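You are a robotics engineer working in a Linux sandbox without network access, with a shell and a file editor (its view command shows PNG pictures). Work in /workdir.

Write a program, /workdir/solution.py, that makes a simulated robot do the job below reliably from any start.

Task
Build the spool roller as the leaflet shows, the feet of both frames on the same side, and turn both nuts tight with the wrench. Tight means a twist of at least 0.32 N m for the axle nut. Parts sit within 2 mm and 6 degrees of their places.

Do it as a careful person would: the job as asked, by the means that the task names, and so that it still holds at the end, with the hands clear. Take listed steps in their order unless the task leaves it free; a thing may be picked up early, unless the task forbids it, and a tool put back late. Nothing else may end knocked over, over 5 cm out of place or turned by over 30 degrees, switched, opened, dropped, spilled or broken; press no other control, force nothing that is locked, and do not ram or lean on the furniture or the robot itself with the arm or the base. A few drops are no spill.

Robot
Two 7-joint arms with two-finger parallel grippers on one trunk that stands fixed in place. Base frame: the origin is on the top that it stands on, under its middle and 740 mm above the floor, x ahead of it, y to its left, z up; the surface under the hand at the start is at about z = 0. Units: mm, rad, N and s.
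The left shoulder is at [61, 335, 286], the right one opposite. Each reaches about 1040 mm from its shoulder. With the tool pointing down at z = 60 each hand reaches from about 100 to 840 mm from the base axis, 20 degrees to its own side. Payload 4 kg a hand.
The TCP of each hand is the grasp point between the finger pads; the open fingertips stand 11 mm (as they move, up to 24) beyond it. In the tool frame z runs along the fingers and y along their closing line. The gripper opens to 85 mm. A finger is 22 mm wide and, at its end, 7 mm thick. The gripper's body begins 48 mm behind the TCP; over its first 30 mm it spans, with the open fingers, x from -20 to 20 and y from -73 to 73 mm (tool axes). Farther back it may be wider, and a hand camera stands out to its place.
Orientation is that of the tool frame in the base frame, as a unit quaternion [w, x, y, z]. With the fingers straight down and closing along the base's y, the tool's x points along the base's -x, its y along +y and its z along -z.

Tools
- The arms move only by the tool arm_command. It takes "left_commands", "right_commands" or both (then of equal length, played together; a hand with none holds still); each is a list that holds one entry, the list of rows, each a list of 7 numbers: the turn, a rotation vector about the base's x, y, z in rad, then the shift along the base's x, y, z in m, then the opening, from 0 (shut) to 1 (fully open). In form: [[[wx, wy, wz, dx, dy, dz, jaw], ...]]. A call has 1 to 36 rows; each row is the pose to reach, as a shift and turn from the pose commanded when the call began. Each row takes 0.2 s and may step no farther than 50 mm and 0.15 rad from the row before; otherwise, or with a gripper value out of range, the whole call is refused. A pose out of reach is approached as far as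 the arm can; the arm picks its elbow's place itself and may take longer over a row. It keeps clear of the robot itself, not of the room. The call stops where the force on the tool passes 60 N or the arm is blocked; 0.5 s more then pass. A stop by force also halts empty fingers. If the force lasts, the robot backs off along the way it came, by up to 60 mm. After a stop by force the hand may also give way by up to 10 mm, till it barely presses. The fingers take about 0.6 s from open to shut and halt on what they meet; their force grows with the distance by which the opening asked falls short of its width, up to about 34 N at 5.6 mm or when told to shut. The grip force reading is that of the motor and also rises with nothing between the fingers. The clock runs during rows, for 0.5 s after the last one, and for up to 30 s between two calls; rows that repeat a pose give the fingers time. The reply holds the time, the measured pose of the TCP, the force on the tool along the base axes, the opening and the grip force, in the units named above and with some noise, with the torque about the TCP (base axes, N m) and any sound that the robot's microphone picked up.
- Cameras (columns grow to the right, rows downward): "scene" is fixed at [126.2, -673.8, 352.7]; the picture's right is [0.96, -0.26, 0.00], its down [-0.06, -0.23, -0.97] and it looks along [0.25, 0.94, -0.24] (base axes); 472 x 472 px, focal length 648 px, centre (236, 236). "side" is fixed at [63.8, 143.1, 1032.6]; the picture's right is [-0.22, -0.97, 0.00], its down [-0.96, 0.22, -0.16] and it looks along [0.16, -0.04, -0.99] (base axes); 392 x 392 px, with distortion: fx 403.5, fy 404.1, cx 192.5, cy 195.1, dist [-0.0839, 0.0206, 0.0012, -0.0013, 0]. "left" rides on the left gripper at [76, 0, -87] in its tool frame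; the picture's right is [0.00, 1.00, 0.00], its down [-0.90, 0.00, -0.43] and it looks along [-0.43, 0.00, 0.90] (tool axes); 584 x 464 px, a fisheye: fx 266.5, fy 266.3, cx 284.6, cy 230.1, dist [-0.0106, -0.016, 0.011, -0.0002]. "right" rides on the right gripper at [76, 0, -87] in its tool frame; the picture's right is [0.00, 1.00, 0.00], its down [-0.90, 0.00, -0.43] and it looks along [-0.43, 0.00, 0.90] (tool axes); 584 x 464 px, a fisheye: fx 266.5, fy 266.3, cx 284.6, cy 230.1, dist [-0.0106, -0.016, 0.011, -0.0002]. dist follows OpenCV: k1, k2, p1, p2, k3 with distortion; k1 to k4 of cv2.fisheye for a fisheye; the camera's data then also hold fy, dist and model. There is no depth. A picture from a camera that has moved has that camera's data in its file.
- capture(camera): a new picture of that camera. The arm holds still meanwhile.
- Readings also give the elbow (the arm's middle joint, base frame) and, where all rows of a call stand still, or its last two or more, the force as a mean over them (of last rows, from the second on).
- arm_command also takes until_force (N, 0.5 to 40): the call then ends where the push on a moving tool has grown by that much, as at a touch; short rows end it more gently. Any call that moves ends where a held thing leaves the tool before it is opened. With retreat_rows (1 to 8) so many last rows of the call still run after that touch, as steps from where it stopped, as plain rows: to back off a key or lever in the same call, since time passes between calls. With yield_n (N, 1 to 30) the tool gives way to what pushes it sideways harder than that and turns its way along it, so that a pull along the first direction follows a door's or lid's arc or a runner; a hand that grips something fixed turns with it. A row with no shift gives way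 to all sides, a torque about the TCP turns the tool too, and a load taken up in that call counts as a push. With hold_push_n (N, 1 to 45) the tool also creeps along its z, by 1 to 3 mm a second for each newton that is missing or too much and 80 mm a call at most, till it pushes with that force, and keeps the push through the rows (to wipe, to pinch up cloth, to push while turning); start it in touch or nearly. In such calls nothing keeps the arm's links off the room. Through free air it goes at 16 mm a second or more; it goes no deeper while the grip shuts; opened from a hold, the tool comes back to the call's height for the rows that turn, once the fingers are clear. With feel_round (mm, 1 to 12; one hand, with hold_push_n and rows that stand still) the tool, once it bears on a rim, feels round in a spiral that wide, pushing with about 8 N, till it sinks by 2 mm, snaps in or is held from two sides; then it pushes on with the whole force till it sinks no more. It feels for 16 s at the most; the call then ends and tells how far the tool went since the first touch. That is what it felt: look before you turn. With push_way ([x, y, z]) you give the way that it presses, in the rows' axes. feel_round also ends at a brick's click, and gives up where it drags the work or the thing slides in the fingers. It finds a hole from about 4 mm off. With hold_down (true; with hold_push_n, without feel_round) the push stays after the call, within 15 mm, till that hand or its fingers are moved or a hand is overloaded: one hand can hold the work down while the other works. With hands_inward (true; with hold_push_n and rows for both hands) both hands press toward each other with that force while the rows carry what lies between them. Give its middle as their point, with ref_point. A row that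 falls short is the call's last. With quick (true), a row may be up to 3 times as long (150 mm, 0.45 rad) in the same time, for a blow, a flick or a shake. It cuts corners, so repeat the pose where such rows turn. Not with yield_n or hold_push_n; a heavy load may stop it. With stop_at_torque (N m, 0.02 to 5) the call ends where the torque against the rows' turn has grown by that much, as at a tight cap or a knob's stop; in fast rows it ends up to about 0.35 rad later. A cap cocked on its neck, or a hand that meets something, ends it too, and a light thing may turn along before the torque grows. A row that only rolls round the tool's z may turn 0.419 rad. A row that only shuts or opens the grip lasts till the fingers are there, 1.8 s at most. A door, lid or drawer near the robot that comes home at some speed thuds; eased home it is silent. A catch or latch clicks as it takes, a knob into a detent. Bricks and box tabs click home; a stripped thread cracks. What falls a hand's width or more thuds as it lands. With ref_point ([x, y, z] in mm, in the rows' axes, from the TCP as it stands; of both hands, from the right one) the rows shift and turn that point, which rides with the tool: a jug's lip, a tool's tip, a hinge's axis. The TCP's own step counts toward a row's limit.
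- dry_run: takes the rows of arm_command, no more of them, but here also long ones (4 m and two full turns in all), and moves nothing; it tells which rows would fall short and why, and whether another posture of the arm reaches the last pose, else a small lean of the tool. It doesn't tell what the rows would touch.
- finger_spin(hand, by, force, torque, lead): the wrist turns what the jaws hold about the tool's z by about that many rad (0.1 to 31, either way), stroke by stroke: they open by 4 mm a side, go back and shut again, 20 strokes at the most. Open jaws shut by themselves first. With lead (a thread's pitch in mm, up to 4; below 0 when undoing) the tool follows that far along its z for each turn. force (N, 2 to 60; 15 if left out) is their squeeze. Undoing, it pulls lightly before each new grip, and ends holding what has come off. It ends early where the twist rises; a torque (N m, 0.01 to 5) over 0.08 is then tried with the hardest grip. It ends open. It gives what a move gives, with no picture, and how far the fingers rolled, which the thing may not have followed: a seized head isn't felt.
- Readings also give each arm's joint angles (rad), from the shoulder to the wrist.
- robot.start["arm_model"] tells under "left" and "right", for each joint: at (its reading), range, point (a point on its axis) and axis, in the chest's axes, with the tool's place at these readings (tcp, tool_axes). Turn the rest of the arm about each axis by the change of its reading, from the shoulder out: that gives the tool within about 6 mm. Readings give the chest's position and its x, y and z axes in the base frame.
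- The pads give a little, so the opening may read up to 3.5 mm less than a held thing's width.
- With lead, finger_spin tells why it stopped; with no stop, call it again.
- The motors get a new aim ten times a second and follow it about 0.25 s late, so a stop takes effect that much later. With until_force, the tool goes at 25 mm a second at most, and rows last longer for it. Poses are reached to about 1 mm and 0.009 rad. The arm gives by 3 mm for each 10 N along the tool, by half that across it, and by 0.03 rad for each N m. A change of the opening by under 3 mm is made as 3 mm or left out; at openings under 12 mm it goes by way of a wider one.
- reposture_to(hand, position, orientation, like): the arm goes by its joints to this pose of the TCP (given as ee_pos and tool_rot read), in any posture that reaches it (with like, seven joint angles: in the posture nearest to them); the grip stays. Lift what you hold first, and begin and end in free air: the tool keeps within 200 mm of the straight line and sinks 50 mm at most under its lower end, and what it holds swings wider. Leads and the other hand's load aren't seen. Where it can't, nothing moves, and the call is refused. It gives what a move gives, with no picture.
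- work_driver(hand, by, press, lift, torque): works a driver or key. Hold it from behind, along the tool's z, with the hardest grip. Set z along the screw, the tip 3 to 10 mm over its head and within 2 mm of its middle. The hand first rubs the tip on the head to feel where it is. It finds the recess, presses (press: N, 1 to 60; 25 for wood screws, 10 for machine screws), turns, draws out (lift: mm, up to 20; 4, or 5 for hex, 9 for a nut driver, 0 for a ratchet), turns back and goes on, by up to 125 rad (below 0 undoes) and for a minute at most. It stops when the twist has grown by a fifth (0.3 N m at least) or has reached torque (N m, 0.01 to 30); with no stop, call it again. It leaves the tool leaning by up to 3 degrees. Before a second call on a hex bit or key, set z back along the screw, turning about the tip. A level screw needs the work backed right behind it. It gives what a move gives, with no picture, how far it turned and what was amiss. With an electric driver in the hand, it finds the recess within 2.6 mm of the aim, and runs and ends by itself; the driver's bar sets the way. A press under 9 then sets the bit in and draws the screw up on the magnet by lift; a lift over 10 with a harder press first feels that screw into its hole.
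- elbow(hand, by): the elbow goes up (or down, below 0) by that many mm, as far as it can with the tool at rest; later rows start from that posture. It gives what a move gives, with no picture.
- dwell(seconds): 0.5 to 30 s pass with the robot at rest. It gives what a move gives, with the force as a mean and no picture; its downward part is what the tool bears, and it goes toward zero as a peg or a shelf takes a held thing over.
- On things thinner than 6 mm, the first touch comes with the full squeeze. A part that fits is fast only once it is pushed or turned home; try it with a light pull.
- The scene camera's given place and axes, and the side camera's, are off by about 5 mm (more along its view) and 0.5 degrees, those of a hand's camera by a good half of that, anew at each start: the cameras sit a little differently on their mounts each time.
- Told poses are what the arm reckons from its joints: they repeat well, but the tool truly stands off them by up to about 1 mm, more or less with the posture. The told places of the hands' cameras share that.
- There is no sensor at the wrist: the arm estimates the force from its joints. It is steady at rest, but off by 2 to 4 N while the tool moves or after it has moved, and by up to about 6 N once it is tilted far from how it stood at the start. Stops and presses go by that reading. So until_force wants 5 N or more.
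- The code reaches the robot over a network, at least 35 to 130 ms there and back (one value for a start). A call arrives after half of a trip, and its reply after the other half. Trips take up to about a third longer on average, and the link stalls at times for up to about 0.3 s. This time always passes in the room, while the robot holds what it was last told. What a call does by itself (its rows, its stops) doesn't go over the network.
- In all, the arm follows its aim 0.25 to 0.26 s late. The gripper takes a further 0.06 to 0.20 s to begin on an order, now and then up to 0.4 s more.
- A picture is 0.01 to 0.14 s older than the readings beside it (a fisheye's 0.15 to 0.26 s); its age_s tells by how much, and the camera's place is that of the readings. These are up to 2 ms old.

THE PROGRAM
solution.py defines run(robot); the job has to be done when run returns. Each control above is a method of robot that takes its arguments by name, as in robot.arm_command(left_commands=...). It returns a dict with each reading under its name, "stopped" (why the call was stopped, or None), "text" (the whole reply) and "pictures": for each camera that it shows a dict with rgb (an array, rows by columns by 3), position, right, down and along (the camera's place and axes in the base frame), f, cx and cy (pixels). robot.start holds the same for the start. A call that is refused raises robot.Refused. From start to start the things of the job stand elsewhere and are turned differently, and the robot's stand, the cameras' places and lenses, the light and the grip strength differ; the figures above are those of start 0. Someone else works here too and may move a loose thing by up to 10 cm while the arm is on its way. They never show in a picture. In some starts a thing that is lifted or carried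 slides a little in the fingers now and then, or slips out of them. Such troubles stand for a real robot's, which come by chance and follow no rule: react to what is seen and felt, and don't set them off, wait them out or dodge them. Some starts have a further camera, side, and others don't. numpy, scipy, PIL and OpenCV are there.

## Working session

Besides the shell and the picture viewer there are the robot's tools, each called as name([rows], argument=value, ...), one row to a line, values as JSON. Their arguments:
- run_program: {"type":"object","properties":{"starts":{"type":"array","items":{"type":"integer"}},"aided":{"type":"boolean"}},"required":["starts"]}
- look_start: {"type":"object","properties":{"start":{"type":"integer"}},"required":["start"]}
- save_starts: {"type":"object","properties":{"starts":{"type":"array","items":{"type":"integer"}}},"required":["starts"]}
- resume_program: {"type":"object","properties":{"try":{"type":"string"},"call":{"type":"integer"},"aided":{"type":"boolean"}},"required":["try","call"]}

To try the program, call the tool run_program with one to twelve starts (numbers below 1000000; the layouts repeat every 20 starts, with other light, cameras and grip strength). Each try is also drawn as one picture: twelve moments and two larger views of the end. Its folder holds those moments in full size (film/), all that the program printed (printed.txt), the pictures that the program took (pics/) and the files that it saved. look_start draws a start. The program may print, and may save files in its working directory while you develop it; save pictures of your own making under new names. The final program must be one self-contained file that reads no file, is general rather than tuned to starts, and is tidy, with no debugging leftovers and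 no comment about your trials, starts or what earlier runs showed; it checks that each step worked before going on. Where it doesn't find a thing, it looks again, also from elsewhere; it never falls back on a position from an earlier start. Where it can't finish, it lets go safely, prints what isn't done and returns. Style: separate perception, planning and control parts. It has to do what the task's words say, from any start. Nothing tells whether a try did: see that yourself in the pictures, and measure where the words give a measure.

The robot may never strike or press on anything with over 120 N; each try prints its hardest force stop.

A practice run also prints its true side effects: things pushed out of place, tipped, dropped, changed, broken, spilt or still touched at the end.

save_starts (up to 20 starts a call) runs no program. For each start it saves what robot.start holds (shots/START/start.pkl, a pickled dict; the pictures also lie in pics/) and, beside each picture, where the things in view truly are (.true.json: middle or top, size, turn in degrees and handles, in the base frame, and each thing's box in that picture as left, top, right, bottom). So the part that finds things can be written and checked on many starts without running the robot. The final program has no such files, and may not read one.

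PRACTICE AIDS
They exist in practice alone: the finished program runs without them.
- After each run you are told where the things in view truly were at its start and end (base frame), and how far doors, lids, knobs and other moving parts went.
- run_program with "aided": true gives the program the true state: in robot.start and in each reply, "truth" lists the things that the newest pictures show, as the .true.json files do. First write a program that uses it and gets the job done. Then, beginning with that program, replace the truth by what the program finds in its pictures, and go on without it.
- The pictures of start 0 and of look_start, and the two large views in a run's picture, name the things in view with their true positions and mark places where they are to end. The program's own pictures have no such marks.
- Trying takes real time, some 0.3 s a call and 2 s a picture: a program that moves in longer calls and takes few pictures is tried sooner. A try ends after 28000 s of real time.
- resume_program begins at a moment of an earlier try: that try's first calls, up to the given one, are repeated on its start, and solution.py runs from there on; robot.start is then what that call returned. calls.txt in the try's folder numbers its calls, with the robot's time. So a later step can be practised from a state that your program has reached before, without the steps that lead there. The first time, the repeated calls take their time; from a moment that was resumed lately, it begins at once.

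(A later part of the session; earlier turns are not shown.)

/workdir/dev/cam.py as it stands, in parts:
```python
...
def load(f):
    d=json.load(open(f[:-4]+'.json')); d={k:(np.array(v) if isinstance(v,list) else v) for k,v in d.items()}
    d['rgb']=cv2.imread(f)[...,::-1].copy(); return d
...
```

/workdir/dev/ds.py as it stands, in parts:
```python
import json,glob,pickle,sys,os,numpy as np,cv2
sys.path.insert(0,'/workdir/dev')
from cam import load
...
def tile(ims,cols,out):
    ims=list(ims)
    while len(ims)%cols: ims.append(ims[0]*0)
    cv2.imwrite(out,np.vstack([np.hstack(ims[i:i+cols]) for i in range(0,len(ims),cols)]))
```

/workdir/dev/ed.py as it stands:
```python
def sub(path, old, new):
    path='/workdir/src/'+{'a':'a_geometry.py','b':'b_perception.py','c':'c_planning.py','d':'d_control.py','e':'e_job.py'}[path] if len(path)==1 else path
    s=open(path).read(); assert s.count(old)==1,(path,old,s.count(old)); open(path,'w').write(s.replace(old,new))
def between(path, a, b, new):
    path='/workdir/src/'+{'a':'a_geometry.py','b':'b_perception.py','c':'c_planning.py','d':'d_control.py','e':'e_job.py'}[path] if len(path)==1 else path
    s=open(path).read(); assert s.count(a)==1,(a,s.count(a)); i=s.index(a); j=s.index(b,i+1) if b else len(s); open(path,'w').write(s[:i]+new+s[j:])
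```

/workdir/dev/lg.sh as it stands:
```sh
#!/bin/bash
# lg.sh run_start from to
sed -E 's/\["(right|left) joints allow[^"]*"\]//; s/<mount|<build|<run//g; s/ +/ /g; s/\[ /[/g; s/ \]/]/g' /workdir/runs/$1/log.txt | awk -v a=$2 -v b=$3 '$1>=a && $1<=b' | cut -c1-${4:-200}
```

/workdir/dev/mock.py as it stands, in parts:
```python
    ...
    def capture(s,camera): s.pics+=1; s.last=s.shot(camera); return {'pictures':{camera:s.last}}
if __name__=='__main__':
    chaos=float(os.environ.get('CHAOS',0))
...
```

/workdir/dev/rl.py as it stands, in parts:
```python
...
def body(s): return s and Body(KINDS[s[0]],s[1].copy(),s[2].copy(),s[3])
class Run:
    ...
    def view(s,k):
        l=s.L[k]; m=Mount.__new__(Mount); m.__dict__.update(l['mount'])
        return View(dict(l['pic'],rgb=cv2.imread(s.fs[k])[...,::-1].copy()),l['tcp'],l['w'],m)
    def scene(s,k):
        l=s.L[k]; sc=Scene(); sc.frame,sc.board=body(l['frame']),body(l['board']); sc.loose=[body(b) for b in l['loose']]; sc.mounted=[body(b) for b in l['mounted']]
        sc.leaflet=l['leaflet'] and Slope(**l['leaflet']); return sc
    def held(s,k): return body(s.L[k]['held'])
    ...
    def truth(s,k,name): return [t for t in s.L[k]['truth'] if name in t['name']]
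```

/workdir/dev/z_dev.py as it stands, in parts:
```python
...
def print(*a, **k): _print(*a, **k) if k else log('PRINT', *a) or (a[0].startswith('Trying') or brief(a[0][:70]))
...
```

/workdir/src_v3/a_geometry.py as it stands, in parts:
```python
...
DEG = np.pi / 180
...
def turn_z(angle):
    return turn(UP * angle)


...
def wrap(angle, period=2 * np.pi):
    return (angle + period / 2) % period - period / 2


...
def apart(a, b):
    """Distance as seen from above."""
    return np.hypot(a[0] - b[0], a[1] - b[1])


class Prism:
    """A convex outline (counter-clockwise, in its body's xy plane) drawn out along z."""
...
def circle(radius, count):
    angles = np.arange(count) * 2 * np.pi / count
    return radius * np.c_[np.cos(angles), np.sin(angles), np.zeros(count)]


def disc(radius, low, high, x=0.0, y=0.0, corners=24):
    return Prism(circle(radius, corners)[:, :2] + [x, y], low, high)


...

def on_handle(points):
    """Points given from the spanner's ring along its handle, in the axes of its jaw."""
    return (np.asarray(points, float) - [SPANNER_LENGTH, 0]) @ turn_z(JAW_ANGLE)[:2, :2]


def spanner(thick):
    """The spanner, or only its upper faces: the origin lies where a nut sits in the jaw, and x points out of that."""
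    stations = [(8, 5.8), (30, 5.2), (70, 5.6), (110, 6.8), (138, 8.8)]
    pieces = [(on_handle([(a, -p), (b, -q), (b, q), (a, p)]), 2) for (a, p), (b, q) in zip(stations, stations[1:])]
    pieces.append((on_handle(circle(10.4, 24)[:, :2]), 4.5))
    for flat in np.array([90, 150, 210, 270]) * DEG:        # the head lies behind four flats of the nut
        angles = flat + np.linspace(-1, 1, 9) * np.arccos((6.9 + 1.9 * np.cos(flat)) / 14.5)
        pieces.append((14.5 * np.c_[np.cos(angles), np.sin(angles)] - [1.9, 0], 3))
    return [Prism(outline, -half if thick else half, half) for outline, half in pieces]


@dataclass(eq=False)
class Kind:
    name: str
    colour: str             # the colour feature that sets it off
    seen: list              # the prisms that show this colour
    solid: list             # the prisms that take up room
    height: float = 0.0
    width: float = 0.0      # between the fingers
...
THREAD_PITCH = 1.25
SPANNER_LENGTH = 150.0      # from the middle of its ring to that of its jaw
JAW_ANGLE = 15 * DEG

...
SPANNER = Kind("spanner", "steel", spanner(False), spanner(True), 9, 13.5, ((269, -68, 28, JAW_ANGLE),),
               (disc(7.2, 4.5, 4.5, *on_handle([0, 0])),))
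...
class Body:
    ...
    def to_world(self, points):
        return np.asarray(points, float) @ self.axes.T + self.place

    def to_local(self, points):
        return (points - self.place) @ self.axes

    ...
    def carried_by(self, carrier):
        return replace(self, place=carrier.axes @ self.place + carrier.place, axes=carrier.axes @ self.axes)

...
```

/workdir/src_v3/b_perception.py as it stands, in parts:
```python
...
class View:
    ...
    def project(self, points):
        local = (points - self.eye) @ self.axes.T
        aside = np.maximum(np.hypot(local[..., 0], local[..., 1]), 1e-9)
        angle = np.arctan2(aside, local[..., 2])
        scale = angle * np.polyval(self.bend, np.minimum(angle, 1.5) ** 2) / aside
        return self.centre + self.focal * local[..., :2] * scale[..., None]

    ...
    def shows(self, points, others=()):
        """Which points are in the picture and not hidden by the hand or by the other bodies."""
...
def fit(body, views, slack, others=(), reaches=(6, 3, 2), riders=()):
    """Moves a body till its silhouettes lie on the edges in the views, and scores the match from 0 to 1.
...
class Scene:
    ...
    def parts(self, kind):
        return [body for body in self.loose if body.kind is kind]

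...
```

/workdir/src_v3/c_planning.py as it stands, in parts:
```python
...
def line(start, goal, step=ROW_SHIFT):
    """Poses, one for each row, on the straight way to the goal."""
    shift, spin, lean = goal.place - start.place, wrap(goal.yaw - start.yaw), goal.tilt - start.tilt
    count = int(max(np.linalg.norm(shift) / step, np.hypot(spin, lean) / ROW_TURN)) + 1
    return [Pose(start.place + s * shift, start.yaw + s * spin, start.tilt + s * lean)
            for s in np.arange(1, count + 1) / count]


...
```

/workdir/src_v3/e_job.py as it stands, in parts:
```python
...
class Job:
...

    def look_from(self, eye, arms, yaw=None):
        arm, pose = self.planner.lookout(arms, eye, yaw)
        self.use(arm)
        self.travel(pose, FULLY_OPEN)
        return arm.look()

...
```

```bash
cd /workdir && for s in 162:1130:1141 152:1000:2000 160:1000:2000 163:1000:2000; do IFS=: read a b c <<< "$s"; echo == $a; dev/lg.sh 012_start$a $b $c 190 | grep -B6 -A1 "stroke start" | grep -v "STEP\|refit\|look\|UNLOADED" | sed -E 's/<tighten_both<attempt(<<genexpr>)?//' | head -32; done; python - <<'E'
import sys,os; os.chdir('dev'); sys.path.insert(0,'.')
from rl import *
r=Run('012_start154'); print(r.truth(78,'spanner'),r.truth(80,'nut'))
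E
```

```text
== 162
1133.9 jaw goal [305.33 -141.2 118.55] -116.79079969702404
1133.9 FACTS 89 hover nut[305. -41. 120.] y125.0 t0.0 nut[305. -141. 120.] y31.0 t0.0 spanner[355. -85. 144.] y-130.0 t1.0 axle[296. -91. 70.] y-90.0 t0.0 roller[305. -91. 13.] y-90.0 t0.0
1135.4 l go<tighten [350.8 -83. 159.5] y48.2 t0.1 r102 d [-0.7 -0.2 0.1] F [0.1 0.6 -1.1] T [-0.4 0.01 -0.06] w 14.5 W4594
1138.0 l touch<tighten [351.3 -83. 133.9] y48.4 t0.4 r102 d [-0.2 -0.2 0.4] F [-0.5 0. 1.6] T [-0.42 0.09 0.15] w 13.9 W4615
1140.4 l tighten [344.8 -96.7 133.9] y48.3 t0.3 r104 d [0.7 0.6 0.4] F [0.6 2. 1.9] T [-0.52 0.14 0.06] w 13.9 W4653
1140.4 FACTS 90 stroke start, pivot [305.33 -141.2 118.55] nut[306. -41. 120.] y125.0 t0.0 nut[305. -141. 120.] y31.0 t0.0 spanner[356. -85. 117.] y-131.0 t7.0 axle[296. -91. 70.] y-90.0 t0.
== 152
1052.0 jaw goal [304.72 110.64 119.05] -8.497052947119588
1052.0 FACTS 75 hover nut[305. 110. 120.] y141.0 t0.0 nut[305. 10. 120.] y133.0 t0.0 spanner[236. 141. 145.] y-23.0 t2.0 axle[296. 60. 70.] y-90.0 t0.0 roller[305. 60. 13.] y-90.0 t0.0
1053.4 l go<tighten [234.9 136.5 159.4] y-203.5 t-0.1 r203 d [0.3 0.2 -0.4] F [0.3 1.5 -1.2] T [-0.21 0.09 0.01] w 14.4 W4883
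1056.0 l touch<tighten [234.1 136.1 134.4] y-203.5 t-0.1 r203 d [-0.5 -0.2 0.4] F [0.4 0.4 0.] T [-0.07 0.1 -0.13] w 14.4 W4887
1058.3 l tighten [250.7 133.1 134.4] y-203.5 t0.2 r201 d [-0. -0.8 0.4] F [-1.5 0.2 1.4] T [-0.26 -0.1 0.07] w 14.4 W4918
1058.3 FACTS 76 stroke start, pivot [304.72 110.64 119.05] nut[315. 110. 121.] y140.0 t6.0 nut[315. 10. 121.] y133.0 t6.0 spanner[235. 141. 119.] y-23.0 t1.0 axle[301. 60. 72.] y-90.0 t6.0 r
1059.3 l tighten [251.5 135.1 134.2] y-205.5 t0.4 r199 d [-0.2 -0.9 0.2] F [-1.1 -1.9 -0.5] T [-0.13 -0.15 -0.15] w 14.4 W4936
--
1086.1 FACTS 84 unloaded nut[307. 110. 120.] y81.0 t1.0 nut[306. 10. 120.] y133.0 t1.0 spanner[298. 186. 119.] y-83.0 t1.0 axle[297. 60. 70.] y-91.0 t1.0 roller[305. 60. 13.] y-90.0 t0.0
1086.1 ## flat0.22@1.12
1087.9 l tighten [292.3 184.4 134.2] y-264.2 t-0.0 r129 d [-0.3 -0.6 0.2] F [-0.3 -1.8 -1.4] T [0.33 -0.13 -0.06] w 14.4 W5351
1090.6 l tighten [234.1 136.2 133.7] y-203.3 t0.2 r204 d [0.1 -0. -0.4] F [0.2 1.6 -0.3] T [-0.33 0.08 -0.14] w 14.4 W5371
1093.0 l tighten [250.4 133.5 135.2] y-203.4 t0.2 r201 d [-0.3 -0.4 1.2] F [-2. 0.5 0.3] T [-0.16 -0.15 -0.18] w 14.4 W5399
1093.0 FACTS 85 stroke start, pivot [304.72 110.64 119.05] nut[319. 110. 121.] y82.0 t8.0 nut[319. 10. 121.] y133.0 t8.0 spanner[235. 141. 120.] y-23.0 t1.0 axle[303. 60. 73.] y-90.0 t8.0 ro
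1094.0 l tighten [251.7 135.5 133.7] y-205.7 t-0.1 r198 d [-0. -0.5 -0.3] F [-1.8 -0.7 -1.1] T [-0.07 -0.15 -0.13] w 14.4 W5416
--
1107.8 jaw goal [305.3 10.13 119.05] 67.25100708298355
1107.8 FACTS 94 hover nut[305. 110. 120.] y73.0 t0.0 nut[305. 10. 120.] y133.0 t0.0 spanner[258. -49. 144.] y53.0 t1.0 axle[296. 60. 70.] y-90.0 t0.0 roller[305. 60. 13.] y-90.0 t0.0
1109.3 l go<tighten [263.3 -51.7 159.5] y-127.6 t-0.2 r286 d [0.1 -0.2 0.3] F [-1.1 1.2 -3.7] T [-0.35 -0.06 -0.17] w 14.4 W5573
1111.8 l touch<tighten [263.1 -51.2 133.7] y-127.6 t-0.2 r286 d [-0.1 0.3 -0.3] F [-0.9 -0.2 -1.3] T [-0.17 0.01 -0.12] w 14.4 W5589
1114.1 l tighten [269.3 -38.9 135.5] y-128.0 t0.1 r284 d [-0.2 -2.4 1.5] F [-1.5 -3.7 0.4] T [-0.29 -0.01 -0.4] w 14.4 W5629
1114.1 FACTS 95 stroke start, pivot [305.3 10.13 119.05] nut[312. 122. 121.] y74.0 t3.0 nut[312. 22. 124.] y134.0 t3.0 spanner[258. -52. 120.] y53.0 t2.0 axle[301. 71. 73.] y-90.0 t3.0 rolle
1115.1 l tighten [267.9 -37.3 135.6] y-130.1 t-0.1 r282 d [0.2 -2.3 1.6] F [-0.1 -3.2 0.5] T [-0.1 0.08 -0.22] w 14.4 W5646
--
1142.3 FACTS 111 unloaded nut[321. 119. 121.] y74.0 t8.0 nut[322. 19. 121.] y135.0 t8.0 spanner[230. 22. 119.] y-8.0 t2.0 axle[305. 69. 73.] y-90.0 t8.0 roller[307. 69. 13.] y-90.0 t0.0
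1142.3 ## flat0.53@1.12
1144.1 l tighten [230.8 16. 134.6] y-188.4 t0.2 r234 d [0.5 -0.6 0.6] F [-0.6 0.2 -0.6] T [0.12 0.01 -0.05] w 14.4 W6160
1146.9 l tighten [263.5 -52.5 133.6] y-127.6 t0.2 r287 d [0.3 -0.4 -0.6] F [-0.7 1.2 -1.3] T [-0.33 0.01 0.03] w 14.4 W6165
1149.2 l tighten [269.2 -38.4 134.8] y-127.8 t0.3 r285 d [-0.3 -1.9 0.8] F [-2.5 -4.7 -0.5] T [0.18 -0.22 -0.21] w 14.4 W6179
1149.2 FACTS 112 stroke start, pivot [305.3 10.13 119.05] nut[307. 120. 120.] y74.0 t0.0 nut[307. 20. 121.] y135.0 t0.0 spanner[258. -51. 119.] y53.0 t2.0 axle[298. 70. 70.] y-90.0 t0.0 roll
1150.2 l tighten [267.7 -36.5 134.9] y-130.1 t0.2 r283 d [0. -1.5 0.9] F [-1.5 -2.8 0.6] T [-0.09 -0.11 -0.25] w 14.4 W6196
--
== 160
1092.3 jaw goal [304.43 159.8 118.77] 50.78516345325735
1092.3 FACTS 75 hover nut[304. 160. 120.] y140.0 t0.0 nut[305. 60. 120.] y108.0 t0.0 spanner[243. 117. 145.] y36.0 t2.0 axle[296. 110. 70.] y-90.0 t0.0 roller[305. 110. 13.] y-90.0 t0.0
1093.8 r go<tighten [247. 112.9 160.3] y-144.7 t0.2 r129 d [0.3 -0.1 -0.2] F [0. 0.1 -1.6] T [-0.17 0.02 -0.07] w 14.5 W4646
1096.4 r touch<tighten [246.3 113.3 134.4] y-144.3 t-0.2 r129 d [-0.4 0.3 -0.2] F [-0.6 -0.7 0.1] T [0.05 -0.23 -0.12] w 14.5 W4654
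1098.7 r tighten [257.1 125.4 137.7] y-144.8 t0.4 r129 d [0.1 -0.3 3.1] F [-2.2 -5.4 4.8] T [0.23 -0.35 -0.23] w 14.5 W4688
1098.7 FACTS 76 stroke start, pivot [304.43 159.8 118.77] nut[316. 171. 122.] y140.0 t9.0 nut[316. 72. 133.] y108.0 t9.0 spanner[243. 116. 122.] y36.0 t2.0 axle[302. 116. 79.] y-89.0 t9.0 ro
1099.8 r tighten [256.2 127.1 136.8] y-146.9 t0.4 r127 d [0.5 -0.5 2.2] F [-1.5 -4.3 4.6] T [0.29 -0.18 -0.19] w 14.5 W4706
--
1127.5 FACTS 84 unloaded nut[317. 160. 121.] y88.0 t6.0 nut[316. 60. 121.] y107.0 t6.0 spanner[237. 192. 118.] y-25.0 t2.0 axle[302. 110. 72.] y-90.0 t6.0 roller[305. 110. 13.] y-90.0 t0.0
1127.5 ## flat0.26@1.12
1129.3 r tighten [235.1 187.5 135.] y-205.3 t-0.2 r75 d [0.4 0. 0.4] F [0.5 -1.4 -1.1] T [0.08 -0.12 -0.04] w 14.5 W5222
1132.1 r tighten [246. 112.4 134.4] y-144.5 t-0.1 r129 d [-0.3 -0.2 -0.3] F [0. -1.4 0.2] T [0.24 -0.08 -0.1] w 14.5 W5227
1134.5 r tighten [256.6 125.5 134.8] y-144.4 t0.0 r130 d [-0.4 -0.2 0.2] F [-0.6 -2.7 0.3] T [0.22 -0.05 -0.09] w 14.5 W5257
1134.5 FACTS 85 stroke start, pivot [304.43 159.8 118.77] nut[307. 167. 121.] y84.0 t4.0 nut[307. 67. 128.] y108.0 t4.0 spanner[243. 116. 119.] y36.0 t3.0 axle[297. 114. 75.] y-90.0 t4.0 rol
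1135.5 r tighten [255.9 127.1 134.8] y-146.6 t0.0 r128 d [0.2 -0.5 0.2] F [-1.1 -3.4 0.6] T [0.21 -0.15 -0.02] w 14.5 W5277
--
1151.7 jaw goal [304.56 60.31 118.77] 78.26450416318997
1151.7 FACTS 96 hover nut[305. 160. 120.] y67.0 t0.0 nut[305. 60. 120.] y108.0 t0.0 spanner[270. -7. 144.] y64.0 t3.0 axle[296. 110. 70.] y-90.0 t0.0 roller[305. 110. 13.] y-90.0 t0.0
1153.2 r go<tighten [274.8 -7.7 159.9] y-116.9 t-0.1 r163 d [-0.1 0.1 -0.3] F [-1.5 -0.3 -0.3] T [-0.01 -0.07 -0.14] w 14.5 W5512
1155.8 r touch<tighten [275.2 -7.6 134.7] y-116.9 t-0.2 r161 d [0.3 0.2 0.1] F [0.1 -1.8 -1.4] T [0.2 0. -0.05] w 14.5 W5517
1158.1 r tighten [278.6 6.4 135.3] y-117.1 t-0.2 r161 d [0.4 -1.7 0.7] F [-1.4 -6.4 0.9] T [0.27 -0.22 -0.14] w 14.5 W5550
1158.1 FACTS 97 stroke start, pivot [304.56 60.31 118.77] nut[305. 171. 120.] y67.0 t1.0 nut[305. 71. 123.] y130.0 t1.0 spanner[270. -8. 119.] y64.0 t3.0 axle[296. 120. 72.] y-90.0 t1.0 roll
1159.2 r tighten [276.2 8. 134.9] y-119.3 t-0.2 r158 d [0. -1.2 0.3] F [-0.4 -4.3 -0.1] T [0.09 -0.15 -0.1] w 14.5 W5567
--
1187.2 FACTS 105 unloaded nut[318. 169. 121.] y67.0 t7.0 nut[318. 69. 121.] y108.0 t7.0 spanner[230. 58. 118.] y3.0 t3.0 axle[303. 119. 73.] y-90.0 t7.0 roller[305. 119. 13.] y-90.0 t0.0
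1187.2 ## flat0.16@1.12
1189.0 r tighten [230.1 52.7 135.1] y-177.8 t0.0 r102 d [0.1 0. 0.5] F [0.7 -1.3 0.4] T [0.21 0.15 -0.11] w 14.5 W6119
1191.8 r tighten [274.8 -8.4 134.4] y-117.0 t-0.1 r161 d [-0. 0.1 -0.4] F [-0.2 -0.6 -0.2] T [-0.07 -0.05 -0.18] w 14.5 W6124
1194.2 r tighten [278.5 6.9 135.] y-117.2 t-0.1 r161 d [0.3 -1.2 0.4] F [-0.8 -6.6 2.3] T [0.14 -0.04 -0.2] w 14.5 W6141
1194.2 FACTS 106 stroke start, pivot [304.56 60.31 118.77] nut[305. 172. 120.] y67.0 t2.0 nut[306. 72. 123.] y122.0 t2.0 spanner[271. -8. 119.] y64.0 t3.0 axle[296. 120. 72.] y-90.0 t2.0 rol
1195.2 r tighten [276.4 8.2 135.1] y-119.2 t-0.0 r158 d [0.2 -1. 0.5] F [-0.1 -4.7 0.7] T [0.06 0.08 -0.19] w 14.5 W6156
--
== 163
1020.8 jaw goal [254.57 107.89 119.04] -69.97730624563611
1020.8 FACTS 74 hover nut[254. 110. 120.] y140.0 t0.0 nut[256. 10. 120.] y141.0 t0.0 spanner[249. 184. 145.] y-84.0 t2.0 axle[246. 59. 70.] y-89.0 t0.0 roller[255. 60. 13.] y-90.0 t0.0
1022.3 l go<tighten [243.7 181.9 159.1] y-264.8 t0.2 r133 d [0.2 -0.2 -0.4] F [0.3 -2.2 -1.8] T [0.5 0.16 0.09] w 14.0 W4354
1024.9 l touch<tighten [243.1 181.8 134.3] y-264.9 t-0.2 r135 d [-0.4 -0.3 0.2] F [-0.1 0.4 0.1] T [-0.06 0.15 0.21] w 14.0 W4372
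1027.3 l tighten [248.7 168.7 134.9] y-264.8 t0.1 r136 d [-0.3 1.9 0.8] F [-2.3 6.7 2.] T [-0.54 -0.07 -0.01] w 14.0 W4407
1027.3 FACTS 75 stroke start, pivot [254.57 107.89 119.04] nut[261. 100. 129.] y155.0 t5.0 nut[260. 0. 121.] y140.0 t5.0 spanner[247. 185. 117.] y-84.0 t10.0 axle[249. 54. 76.] y-90.0 t5.0 r
1028.3 l tighten [250.9 168.5 134.4] y-267.1 t0.4 r133 d [-0.5 1.6 0.3] F [-2.2 4.6 2.] T [-0.3 -0.2 0.07] w 14.0 W4427
--
1056.4 FACTS 83 unloaded nut[248. 99. 131.] y129.0 t6.0 nut[248. -1. 123.] y140.0 t6.0 spanner[317. 151. 116.] y-145.0 t11.0 axle[242. 53. 77.] y-90.0 t6.0 roller[255. 57. 13.] y-90.0 t0.0
1056.4 ## flat0.20@1.12
1058.2 l tighten [313.9 154.5 134.] y34.6 t-0.3 r76 d [-0.4 0.2 -0.1] F [-0.7 -1.2 -1.8] T [0.2 -0.21 0.04] w 14.0 W4893
1061.0 l tighten [243.7 183.1 134.3] y-265.1 t-0.1 r135 d [0.5 0.4 0.2] F [-0.4 0.4 -1.] T [0.08 -0.05 0.09] w 14.0 W4898
1063.4 l tighten [249.2 167. 134.3] y-264.6 t-0.2 r138 d [0.2 0.2 0.2] F [-1.6 0.7 -1.7] T [-0.13 -0.12 0.03] w 14.0 W4902
1063.4 FACTS 84 stroke start, pivot [254.57 107.89 119.04] nut[254. 107. 120.] y130.0 t0.0 nut[254. 7. 120.] y140.0 t0.0 spanner[248. 184. 116.] y-84.0 t11.0 axle[245. 57. 70.] y-90.0 t0.0 r
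1064.5 l tighten [251.4 167.3 134.4] y-266.9 t-0.2 r135 d [-0. 0.4 0.3] F [-1.2 -0.4 -1.5] T [0.02 -0.13 0.09] w 14.0 W4904
--
1092.3 FACTS 92 unloaded nut[254. 107. 120.] y130.0 t0.0 nut[254. 7. 120.] y140.0 t0.0 spanner[316. 151. 115.] y-145.0 t12.0 axle[245. 57. 70.] y-90.0 t0.0 roller[255. 57. 13.] y-90.0 t0.0
1092.3 ## flat0.13@1.12
1094.2 l tighten [314.1 154. 134.] y34.3 t0.2 r76 d [-0.2 -0.3 -0.1] F [-1. -0.2 -1.6] T [0.08 -0.11 0.07] w 14.0 W4958
1097.0 l tighten [243.1 183.4 134.] y-264.8 t0.2 r135 d [-0.2 0.8 -0.1] F [1.9 -0.6 -0.6] T [0.19 0.33 0.04] w 14.0 W4963
1099.4 l tighten [249. 166.8 134.2] y-264.5 t0.2 r138 d [-0. 0. 0.1] F [-0.2 1.3 -1.5] T [-0.22 0.05 0.14] w 14.0 W4967
1099.4 FACTS 93 stroke start, pivot [254.57 107.89 119.04] nut[254. 107. 120.] y130.0 t0.0 nut[254. 7. 120.] y140.0 t0.0 spanner[248. 183. 116.] y-84.0 t11.0 axle[245. 57. 70.] y-90.0 t0.0 r
1100.4 l tighten [251. 167.1 134.1] y-266.8 t0.2 r135 d [-0.4 0.2 -0.] F [-0.9 0.3 -1.1] T [-0.07 -0.13 0.05] w 14.0 W4969
--
1128.4 FACTS 101 unloaded nut[254. 107. 120.] y130.0 t0.0 nut[254. 7. 120.] y140.0 t0.0 spanner[316. 151. 116.] y-145.0 t11.0 axle[245. 57. 70.] y-90.0 t0.0 roller[255. 57. 13.] y-90.0 t0.0
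1128.4 ## flat0.08@1.12
1130.3 l tighten [314.2 154.8 134.5] y34.6 t-0.0 r76 d [-0.1 0.4 0.4] F [-0.4 -1.7 -1.4] T [0.17 -0.07 0.06] w 14.0 W5021
1133.1 l tighten [243.1 183.1 134.5] y-264.8 t0.2 r135 d [-0. 0.3 0.3] F [1.2 -0.2 -1.6] T [0.17 0.16 0.] w 14.0 W5026
1135.5 l tighten [249. 167.5 133.9] y-264.8 t0.1 r137 d [-0. 0.7 -0.2] F [-1. 1.6 -0.7] T [-0.21 0.04 0.12] w 14.0 W5030
1135.5 FACTS 102 stroke start, pivot [254.57 107.89 119.04] nut[254. 107. 120.] y130.0 t0.0 nut[254. 7. 120.] y140.0 t0.0 spanner[248. 184. 115.] y-84.0 t11.0 axle[245. 57. 70.] y-90.0 t0.0 
1136.5 l tighten [251.7 167.4 133.7] y-266.8 t0.2 r135 d [0.3 0.5 -0.4] F [-1.4 1. -0.5] T [-0.19 -0.18 0.01] w 14.0 W5032
--
[{'name': 'spanner', 'centre': [238.0, -285.0, 44.0], 'size': [174.0, 30.0, 9.0], 'yaw': -89.0, 'tilt': 1, 'foot_top_z': [39.0, 49.0], 'handles': [[237.0, -286.0, 44.0]]}] [{'name': 'axle nut', 'centre': [305.0, -40.0, 120.0], 'size': [13.0, 15.0, 6.0], 'yaw': 145.0, 'tilt': 0, 'foot_top_z': [117.0, 123.0]}, {'name': 'axle nut', 'centre': [305.0, -140.0, 120.0], 'size': [13.0, 15.0, 6.0], 'yaw': 63.0, 'tilt': 0, 'foot_top_z': [117.0, 123.0]}]
```

```bash
cd /workdir && cat > dev/t20.py <<'E'
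import sys,os; os.chdir('/workdir/dev'); sys.path.insert(0,'.')
from rl import *
def rect(v,body,z,ext=(-30,30,-22,22),s=14):
    xs=np.arange(ext[0],ext[1],1/s); ys=np.arange(ext[3],ext[2],-1/s); X,Y=np.meshgrid(xs,ys)
    P=body.to_world(np.c_[X.ravel(),Y.ravel(),np.full(X.size,z)]); px=v.project(P).reshape(*X.shape,2).astype(np.float32)
    return cv2.remap(v.rgb[...,::-1].copy(),px[...,0],px[...,1],cv2.INTER_CUBIC)
if __name__=='__main__':
    ims=[]
    for a in sys.argv[2:]:
        st,k=a.split(':'); r=Run('012_start'+st); k=int(k); v=r.view(k); b=r.held(k).carried_by(v.hand[0]); s=11
        im=rect(v,b,3,s=s)
        for p in SPANNER.seen:
            q=np.c_[(p.outline[:,0]+30)*s,(22-p.outline[:,1])*s].astype(np.int32); cv2.polylines(im,[q],True,(0,255,0),1)
        cv2.putText(im,a,(5,20),0,.7,(0,0,255),2); ims.append(im)
    tile(ims,3,sys.argv[1])
E
python dev/t20.py /tmp/a.png 154:80 154:81 154:103 158:77 158:93 152:74 160:74 162:74 163:73
```

```text
(no output)
```

View /tmp/a.png

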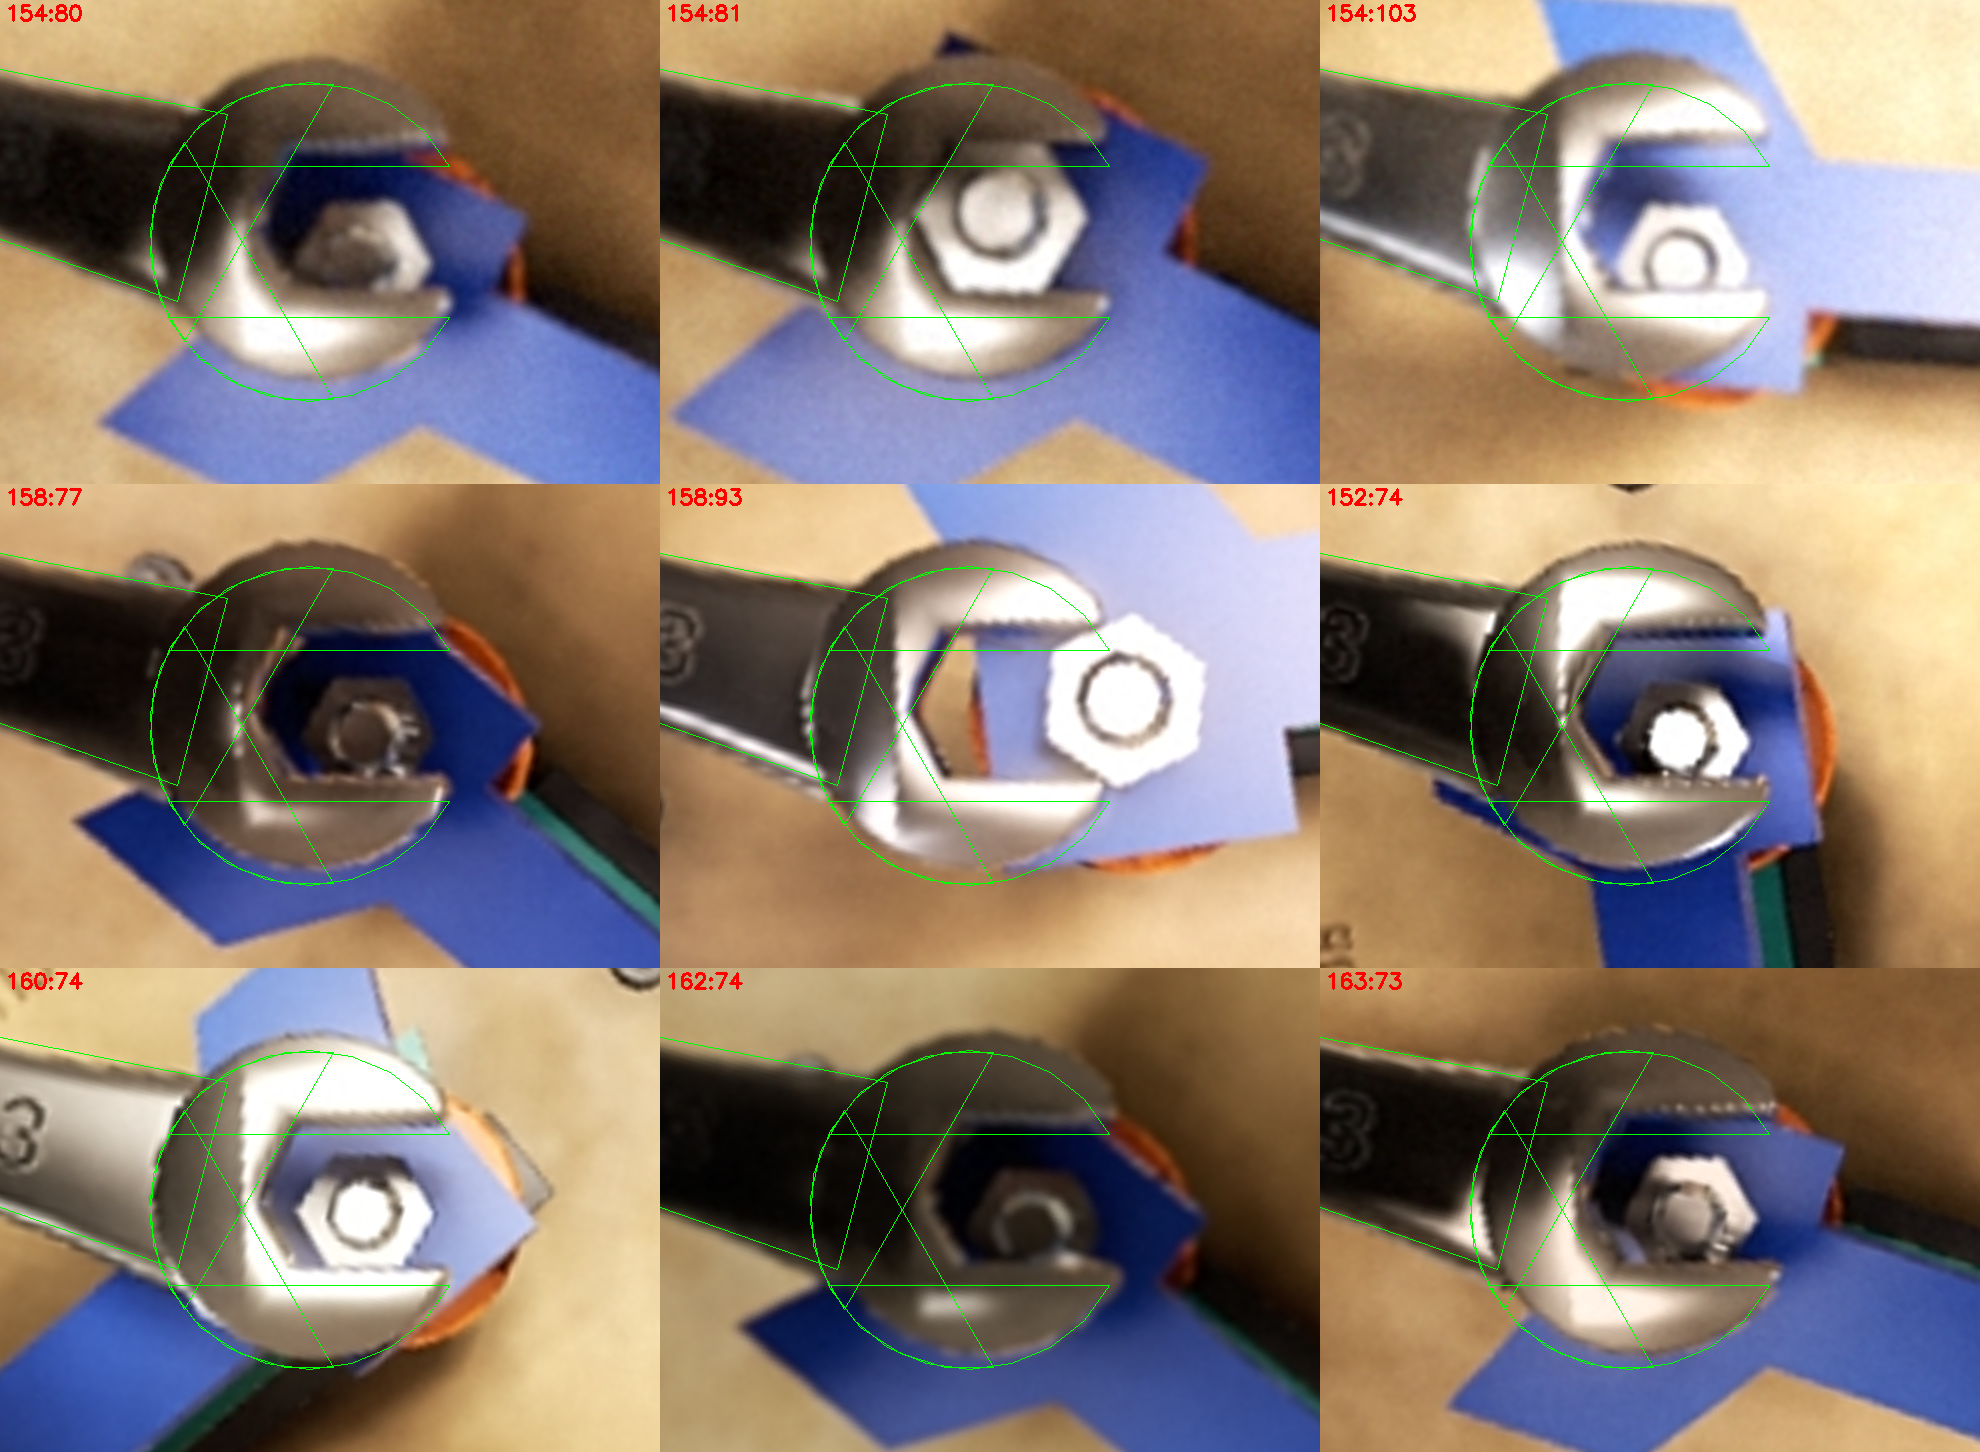

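```bash
cd /workdir && cat > dev/t21.py <<'E'
from t20 import *
ims=[]
for st,ks in ((154,range(79,128)),(158,range(76,104)),(160,range(74,80)),(152,range(74,94))):
    r=Run('012_start%d'%st); acc=0; s=9; ext=(-62,16,-18,24)
    for k in ks:
        v=r.view(k); b=r.held(k).carried_by(v.hand[0]); im=rect(v,b,2,ext,s*2).astype(np.float32)
        g=np.sqrt(sum(cv2.Sobel(im,cv2.CV_32F,*d,ksize=5)**2 for d in((1,0),(0,1))).sum(2)); acc=acc+np.sqrt(g)
    im=cv2.cvtColor((acc/acc.max()*255).astype(np.uint8),cv2.COLOR_GRAY2BGR); im=cv2.resize(im,None,fx=.7,fy=.7); S_=s*2*.7
    for x in range(-60,16,5): cv2.line(im,(int((x-ext[0])*S_),0),(int((x-ext[0])*S_),10 if x else 30),(0,255,255))
    for y in range(-15,24,5): cv2.line(im,(0,int((ext[3]-y)*S_)),(10 if y else 30,int((ext[3]-y)*S_)),(0,255,255))
    for p in SPANNER.seen:
        q=np.c_[(p.outline[:,0]-ext[0])*S_,(ext[3]-p.outline[:,1])*S_].astype(np.int32); cv2.polylines(im,[q],True,(0,255,0),1)
    ims.append(im)
tile(ims,2,'/tmp/a.png')
E
python dev/t21.py
```

```text
(no output)
```

View /tmp/a.png

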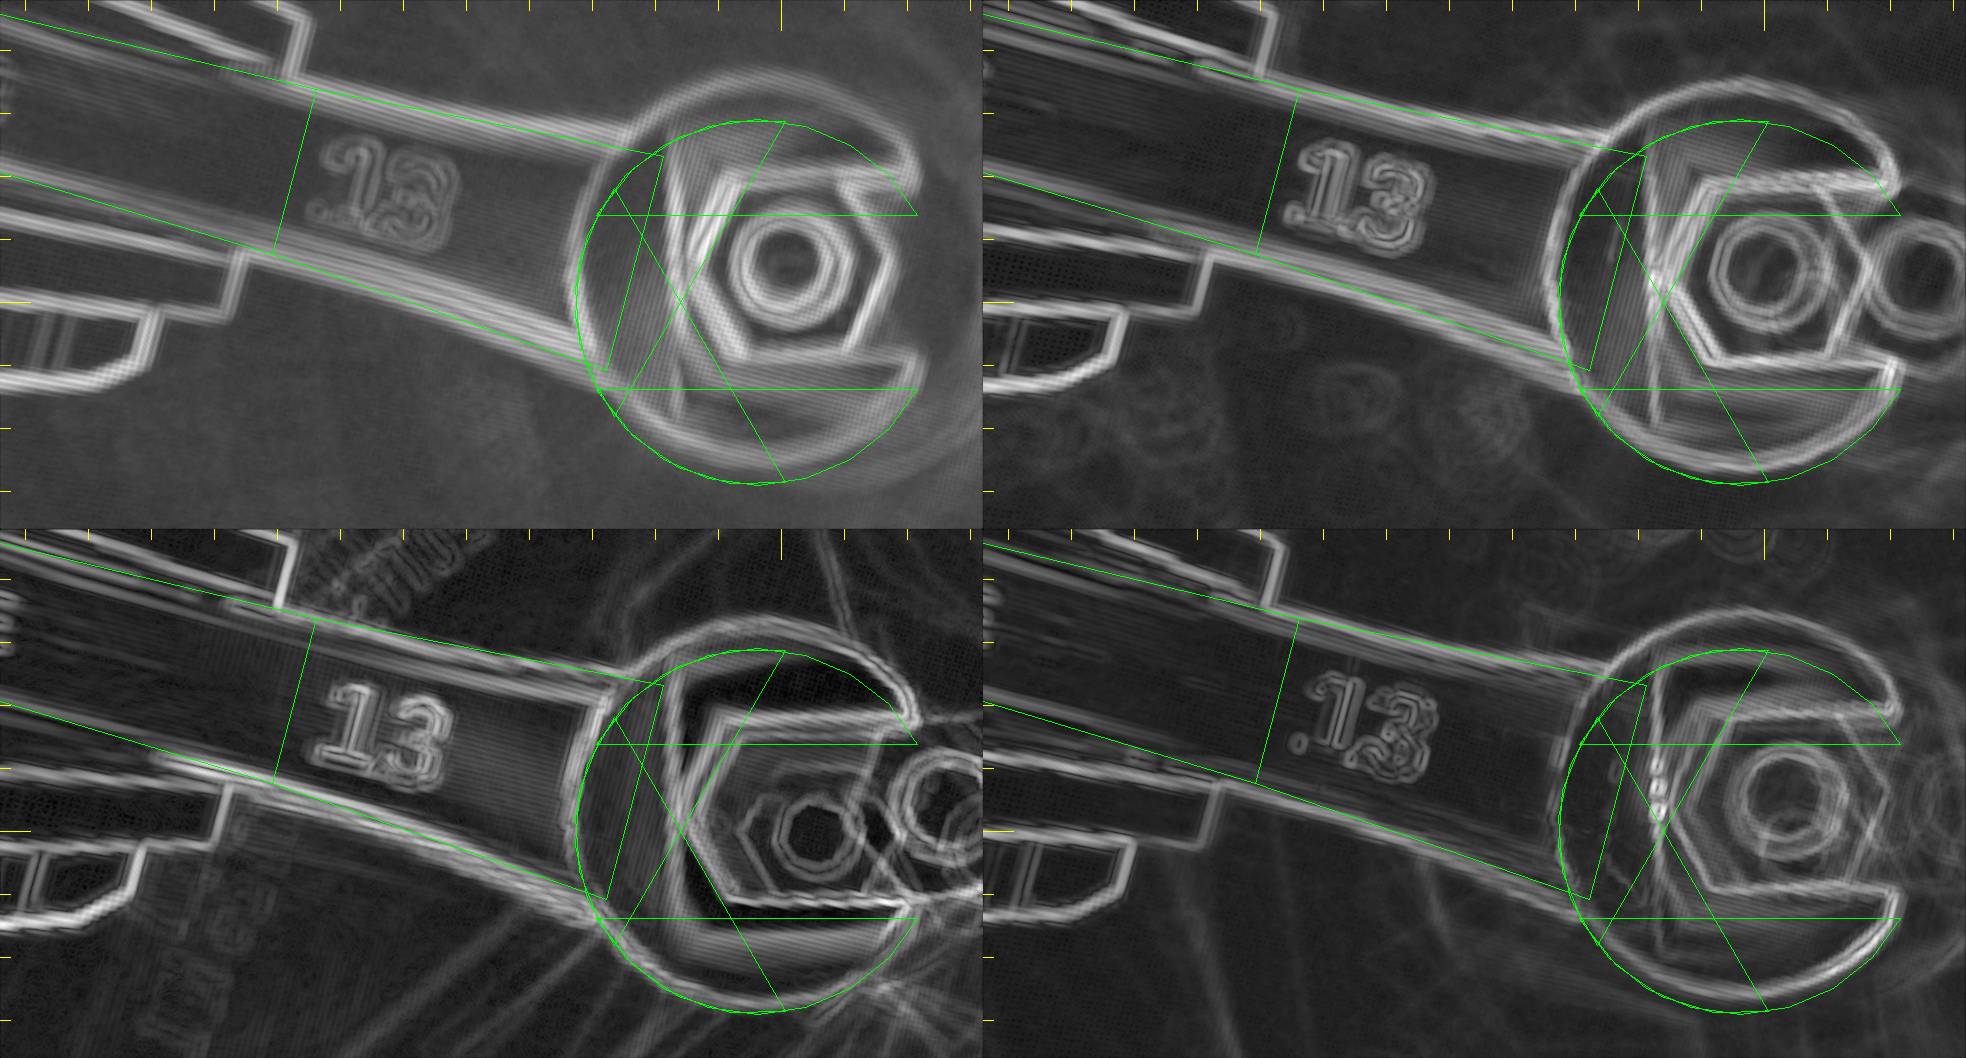

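```bash
cd /workdir && cp -r src src_v3b && python - <<'E'
import sys; sys.path.insert(0,'dev')
from ed import *
between('a','def on_handle(points):','@dataclass(eq=False)\nclass Kind','''def on_handle(points):
    """Points given from the spanner's ring along its handle, in the axes of its jaw."""
    return (np.asarray(points, float) - JAW_PLACE) @ turn_z(JAW_ANGLE)[:2, :2]


def spanner_head(thick):
    """The open jaw, or only its upper face: the origin lies where a nut sits in it, and x points out of it."""
    pieces = []
    for flat in np.array([90, 150, 210, 270]) * DEG:        # it lies behind four flats of the nut
        angles = flat + np.linspace(-1, 1, 11) * np.arccos((6.85 + 1.5 * np.cos(flat)) / 15)
        outline = 15 * np.c_[np.cos(angles), np.sin(angles)] - [1.5, 0]
        pieces.append(Prism(np.minimum(outline, [11.0, np.inf]), -2.5 if thick else 2.5, 2.5))
    return pieces


def spanner(thick):
    stations = [(8, 5.8), (30, 5.2), (70, 5.6), (110, 6.8), (138, 9.4)]
    pieces = [(on_handle([(a, -p), (b, -q), (b, q), (a, p)]), 2) for (a, p), (b, q) in zip(stations, stations[1:])]
    pieces.append((on_handle(circle(10.4, 24)[:, :2]), 4.5))
    return [Prism(outline, -half if thick else half, half) for outline, half in pieces] + spanner_head(thick)


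''')
sub('a',"SPANNER_LENGTH = 150.0      # from the middle of its ring to that of its jaw\n","JAW_PLACE = np.array([149.5, 2.0])      # from the middle of the spanner's ring, along and across its handle\n")
E
cat > dev/t22.py <<'E'
from t20 import *
HEAD=Kind('head','steel',spanner_head(False),spanner_head(True))
RING=Kind('ring','steel',[disc(10.4,4.5,4.5)],[disc(10.4,-4.5,4.5)],holes=(disc(7.2,4.5,4.5),))
for st in (152,153,154,158,160,162,163):
    r=Run('012_start%d'%st); kp=[k for k,l in enumerate(r.L) if 'picked' in l['why']][0]; k=kp-1
    sc=r.scene(k); sp=sc.parts(SPANNER)[0]; side=r.L[k]['side']
    V=[r.view(j) for j in range(k+1) if r.L[j]['side']==side and (j==k or 'look_from' in r.L[j]['why'])]
    for v in V: v.mount=V[-1].mount
    V=[v for v in V if v.shows(sp.place[None])[0] and np.linalg.norm(v.eye-sp.place)<420]
    f=fit(sp,V,(3,3,0,0,0,.1),(),(4,2,2)); g=fit(f,V,(3,3,3,.05,.05,.1),(),(3,2,2))
    h=fit(replace(f,kind=HEAD),V,(2,2,3,0,0,.1),(),(3,2,2)); q=fit(replace(f,kind=RING,place=f.to_world([*on_handle([0,0]),0])),V,(2,2,3,0,0,0),(),(3,2,2))
    print(st,side,len(V),'flat',f.place,'%.2f'%f.score,'6dof',g.place,'ringz %.1f'%g.to_world([*on_handle([0,0]),0])[2],'%.2f'%g.score,'head',h.place,'%.2f %.1f'%(h.score,(h.yaw-f.yaw)/DEG),'ring',q.place,'%.2f'%q.score,'len %.1f'%apart(h.place,q.place), 'on board',sc.board.to_local(f.place),'%.1f'%(wrap(f.yaw-sc.board.yaw)/DEG))
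E
python dev/t22.py
```

```text
152 left 3 flat [ 237.61 -209.28   28.  ] 0.69 6dof [ 237.66 -209.26   25.51] ringz 29.5 0.72 head [ 237.54 -209.66   26.48] 0.64 0.0 ring [237.52 -58.88  28.46] 0.70 len 150.8 on board [269.57 -66.95  21.  ] 14.3
153 left 3 flat [ 188.18 -309.97   28.  ] 0.60 6dof [ 188.16 -309.96   26.04] ringz 29.0 0.61 head [ 188.03 -310.26   25.51] 0.58 -1.2 ring [ 187.75 -159.86   28.6 ] 0.54 len 150.4 on board [269.01 -68.12  21.  ] 14.2
154 left 3 flat [ 236.87 -360.17   28.  ] 0.57 6dof [ 236.92 -360.08   25.51] ringz 28.5 0.58 head [ 236.82 -360.34   25.52] 0.59 1.1 ring [ 236.99 -210.09   28.46] 0.55 len 150.3 on board [269.61 -67.23  21.  ] 14.3
158 left 3 flat [ 237.86 -259.76   28.  ] 0.65 6dof [ 237.87 -259.68   26.35] ringz 28.9 0.66 head [ 237.79 -260.01   27.43] 0.62 -0.6 ring [ 237.43 -109.59   28.34] 0.65 len 150.4 on board [268.89 -66.87  21.  ] 14.3
160 right 4 flat [ 236.97 -159.33   28.  ] 0.50 6dof [ 237.2  -159.46   27.87] ringz 28.9 0.53 head [ 236.83 -159.72   26.81] 0.54 1.0 ring [237.19  -8.92  28.97] 0.60 len 150.8 on board [268.74 -66.61  21.  ] 14.1
162 left 3 flat [ 238.1 -360.    28. ] 0.53 6dof [ 238.16 -360.12   27.78] ringz 29.1 0.54 head [ 238.04 -360.36   28.34] 0.53 1.9 ring [ 238.4  -209.44   28.43] 0.55 len 150.9 on board [269.15 -68.67  21.  ] 14.1
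163 left 3 flat [ 187.35 -211.21   28.  ] 0.65 6dof [ 187.46 -211.7    27.45] ringz 30.8 0.69 head [ 187.16 -211.83   26.69] 0.65 1.5 ring [187.38 -60.52  28.57] 0.68 len 151.3 on board [268.98 -67.05  21.  ] 14.2
```

```bash
cd /workdir && python - <<'E'
import json,glob,cv2,numpy as np
for s in (0,3,11,15):
    t=json.load(open(glob.glob(f'shots/{s}/pics/*scene*.true.json')[0])); T=t['things'] if isinstance(t,dict) else t
    print(s,[x for x in T if 'span' in x['name']])
import sys,os; os.chdir('dev'); sys.path.insert(0,'.')
from rl import *
for st in (152,154,158,160,162,163):
    r=Run('012_start%d'%st); kp=[k for k,l in enumerate(r.L) if 'picked' in l['why']][0]
    for k in (kp-1,kp,kp+1,kp+3): print(st,k,r.L[k]['tcp'][2],'%.1f'%(r.held(k).carried_by(r.view(k).hand[0]).place[2] if r.held(k) else 0),[(t['centre'][2],t['tilt'],t['foot_top_z'],t['handles'][0][2]) for t in r.truth(k,'spanner')])
E
```

```text
0 [{'name': 'spanner', 'centre': [237.0, -85.0, 28.0], 'size': [174.0, 30.0, 9.0], 'yaw': -90.0, 'tilt': 2, 'foot_top_z': [23.0, 33.0], 'handles': [[236.0, -86.0, 28.0]], 'box': [166, 368, 221, 458]}]
3 [{'name': 'spanner', 'centre': [187.0, -135.0, 28.0], 'size': [174.0, 30.0, 9.0], 'yaw': -90.0, 'tilt': 2, 'foot_top_z': [23.0, 33.0], 'handles': [[186.0, -136.0, 28.0]], 'box': [54, 325, 155, 396]}]
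11 []
15 [{'name': 'spanner', 'centre': [735.0, -113.0, 28.0], 'size': [174.0, 30.0, 9.0], 'yaw': 0.0, 'tilt': 2, 'foot_top_z': [23.0, 33.0], 'handles': [[736.0, -114.0, 28.0]], 'box': [265, 243, 287, 274]}]
152 72 120.6 0.0 [(28.0, 2, [23.0, 33.0], 28.0)]
152 73 59.2 44.3 [(44.0, 2, [39.0, 49.0], 44.0)]
152 74 159.8 144.6 [(145.0, 2, [140.0, 150.0], 145.0)]
152 76 134.4 119.5 [(119.0, 1, [113.0, 125.0], 119.0)]
154 77 120.5 0.0 [(28.0, 2, [23.0, 33.0], 28.0)]
154 78 58.3 43.4 [(44.0, 1, [39.0, 49.0], 44.0)]
154 79 159.4 144.5 [(145.0, 1, [140.0, 150.0], 145.0)]
154 81 134.5 119.6 [(120.0, 1, [115.0, 124.0], 120.0)]
158 74 120.4 0.0 [(28.0, 2, [23.0, 33.0], 28.0)]
158 75 60.1 44.4 [(45.0, 1, [40.0, 50.0], 45.0)]
158 76 160.2 144.8 [(145.0, 1, [140.0, 150.0], 145.0)]
158 78 135.2 119.3 [(120.0, 1, [115.0, 125.0], 120.0)]
160 72 120.3 0.0 [(28.0, 2, [23.0, 33.0], 28.0)]
160 73 60.3 44.8 [(45.0, 2, [40.0, 50.0], 45.0)]
160 74 160.5 144.8 [(145.0, 2, [140.0, 151.0], 145.0)]
160 76 137.7 122.2 [(122.0, 2, [115.0, 129.0], 122.0)]
162 72 120.3 0.0 [(28.0, 2, [23.0, 33.0], 28.0)]
162 73 58.6 43.7 [(44.0, 2, [39.0, 49.0], 44.0)]
162 74 159.1 144.3 [(144.0, 2, [139.0, 149.0], 144.0)]
162 76 133.4 118.4 [(118.0, 2, [113.0, 124.0], 119.0)]
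163 71 119.7 0.0 [(28.0, 2, [23.0, 33.0], 28.0)]
163 72 59.0 44.0 [(44.0, 2, [39.0, 49.0], 44.0)]
163 73 159.5 144.7 [(145.0, 2, [139.0, 150.0], 145.0)]
163 75 134.9 120.0 [(117.0, 10, [96.0, 137.0], 117.0)]
```

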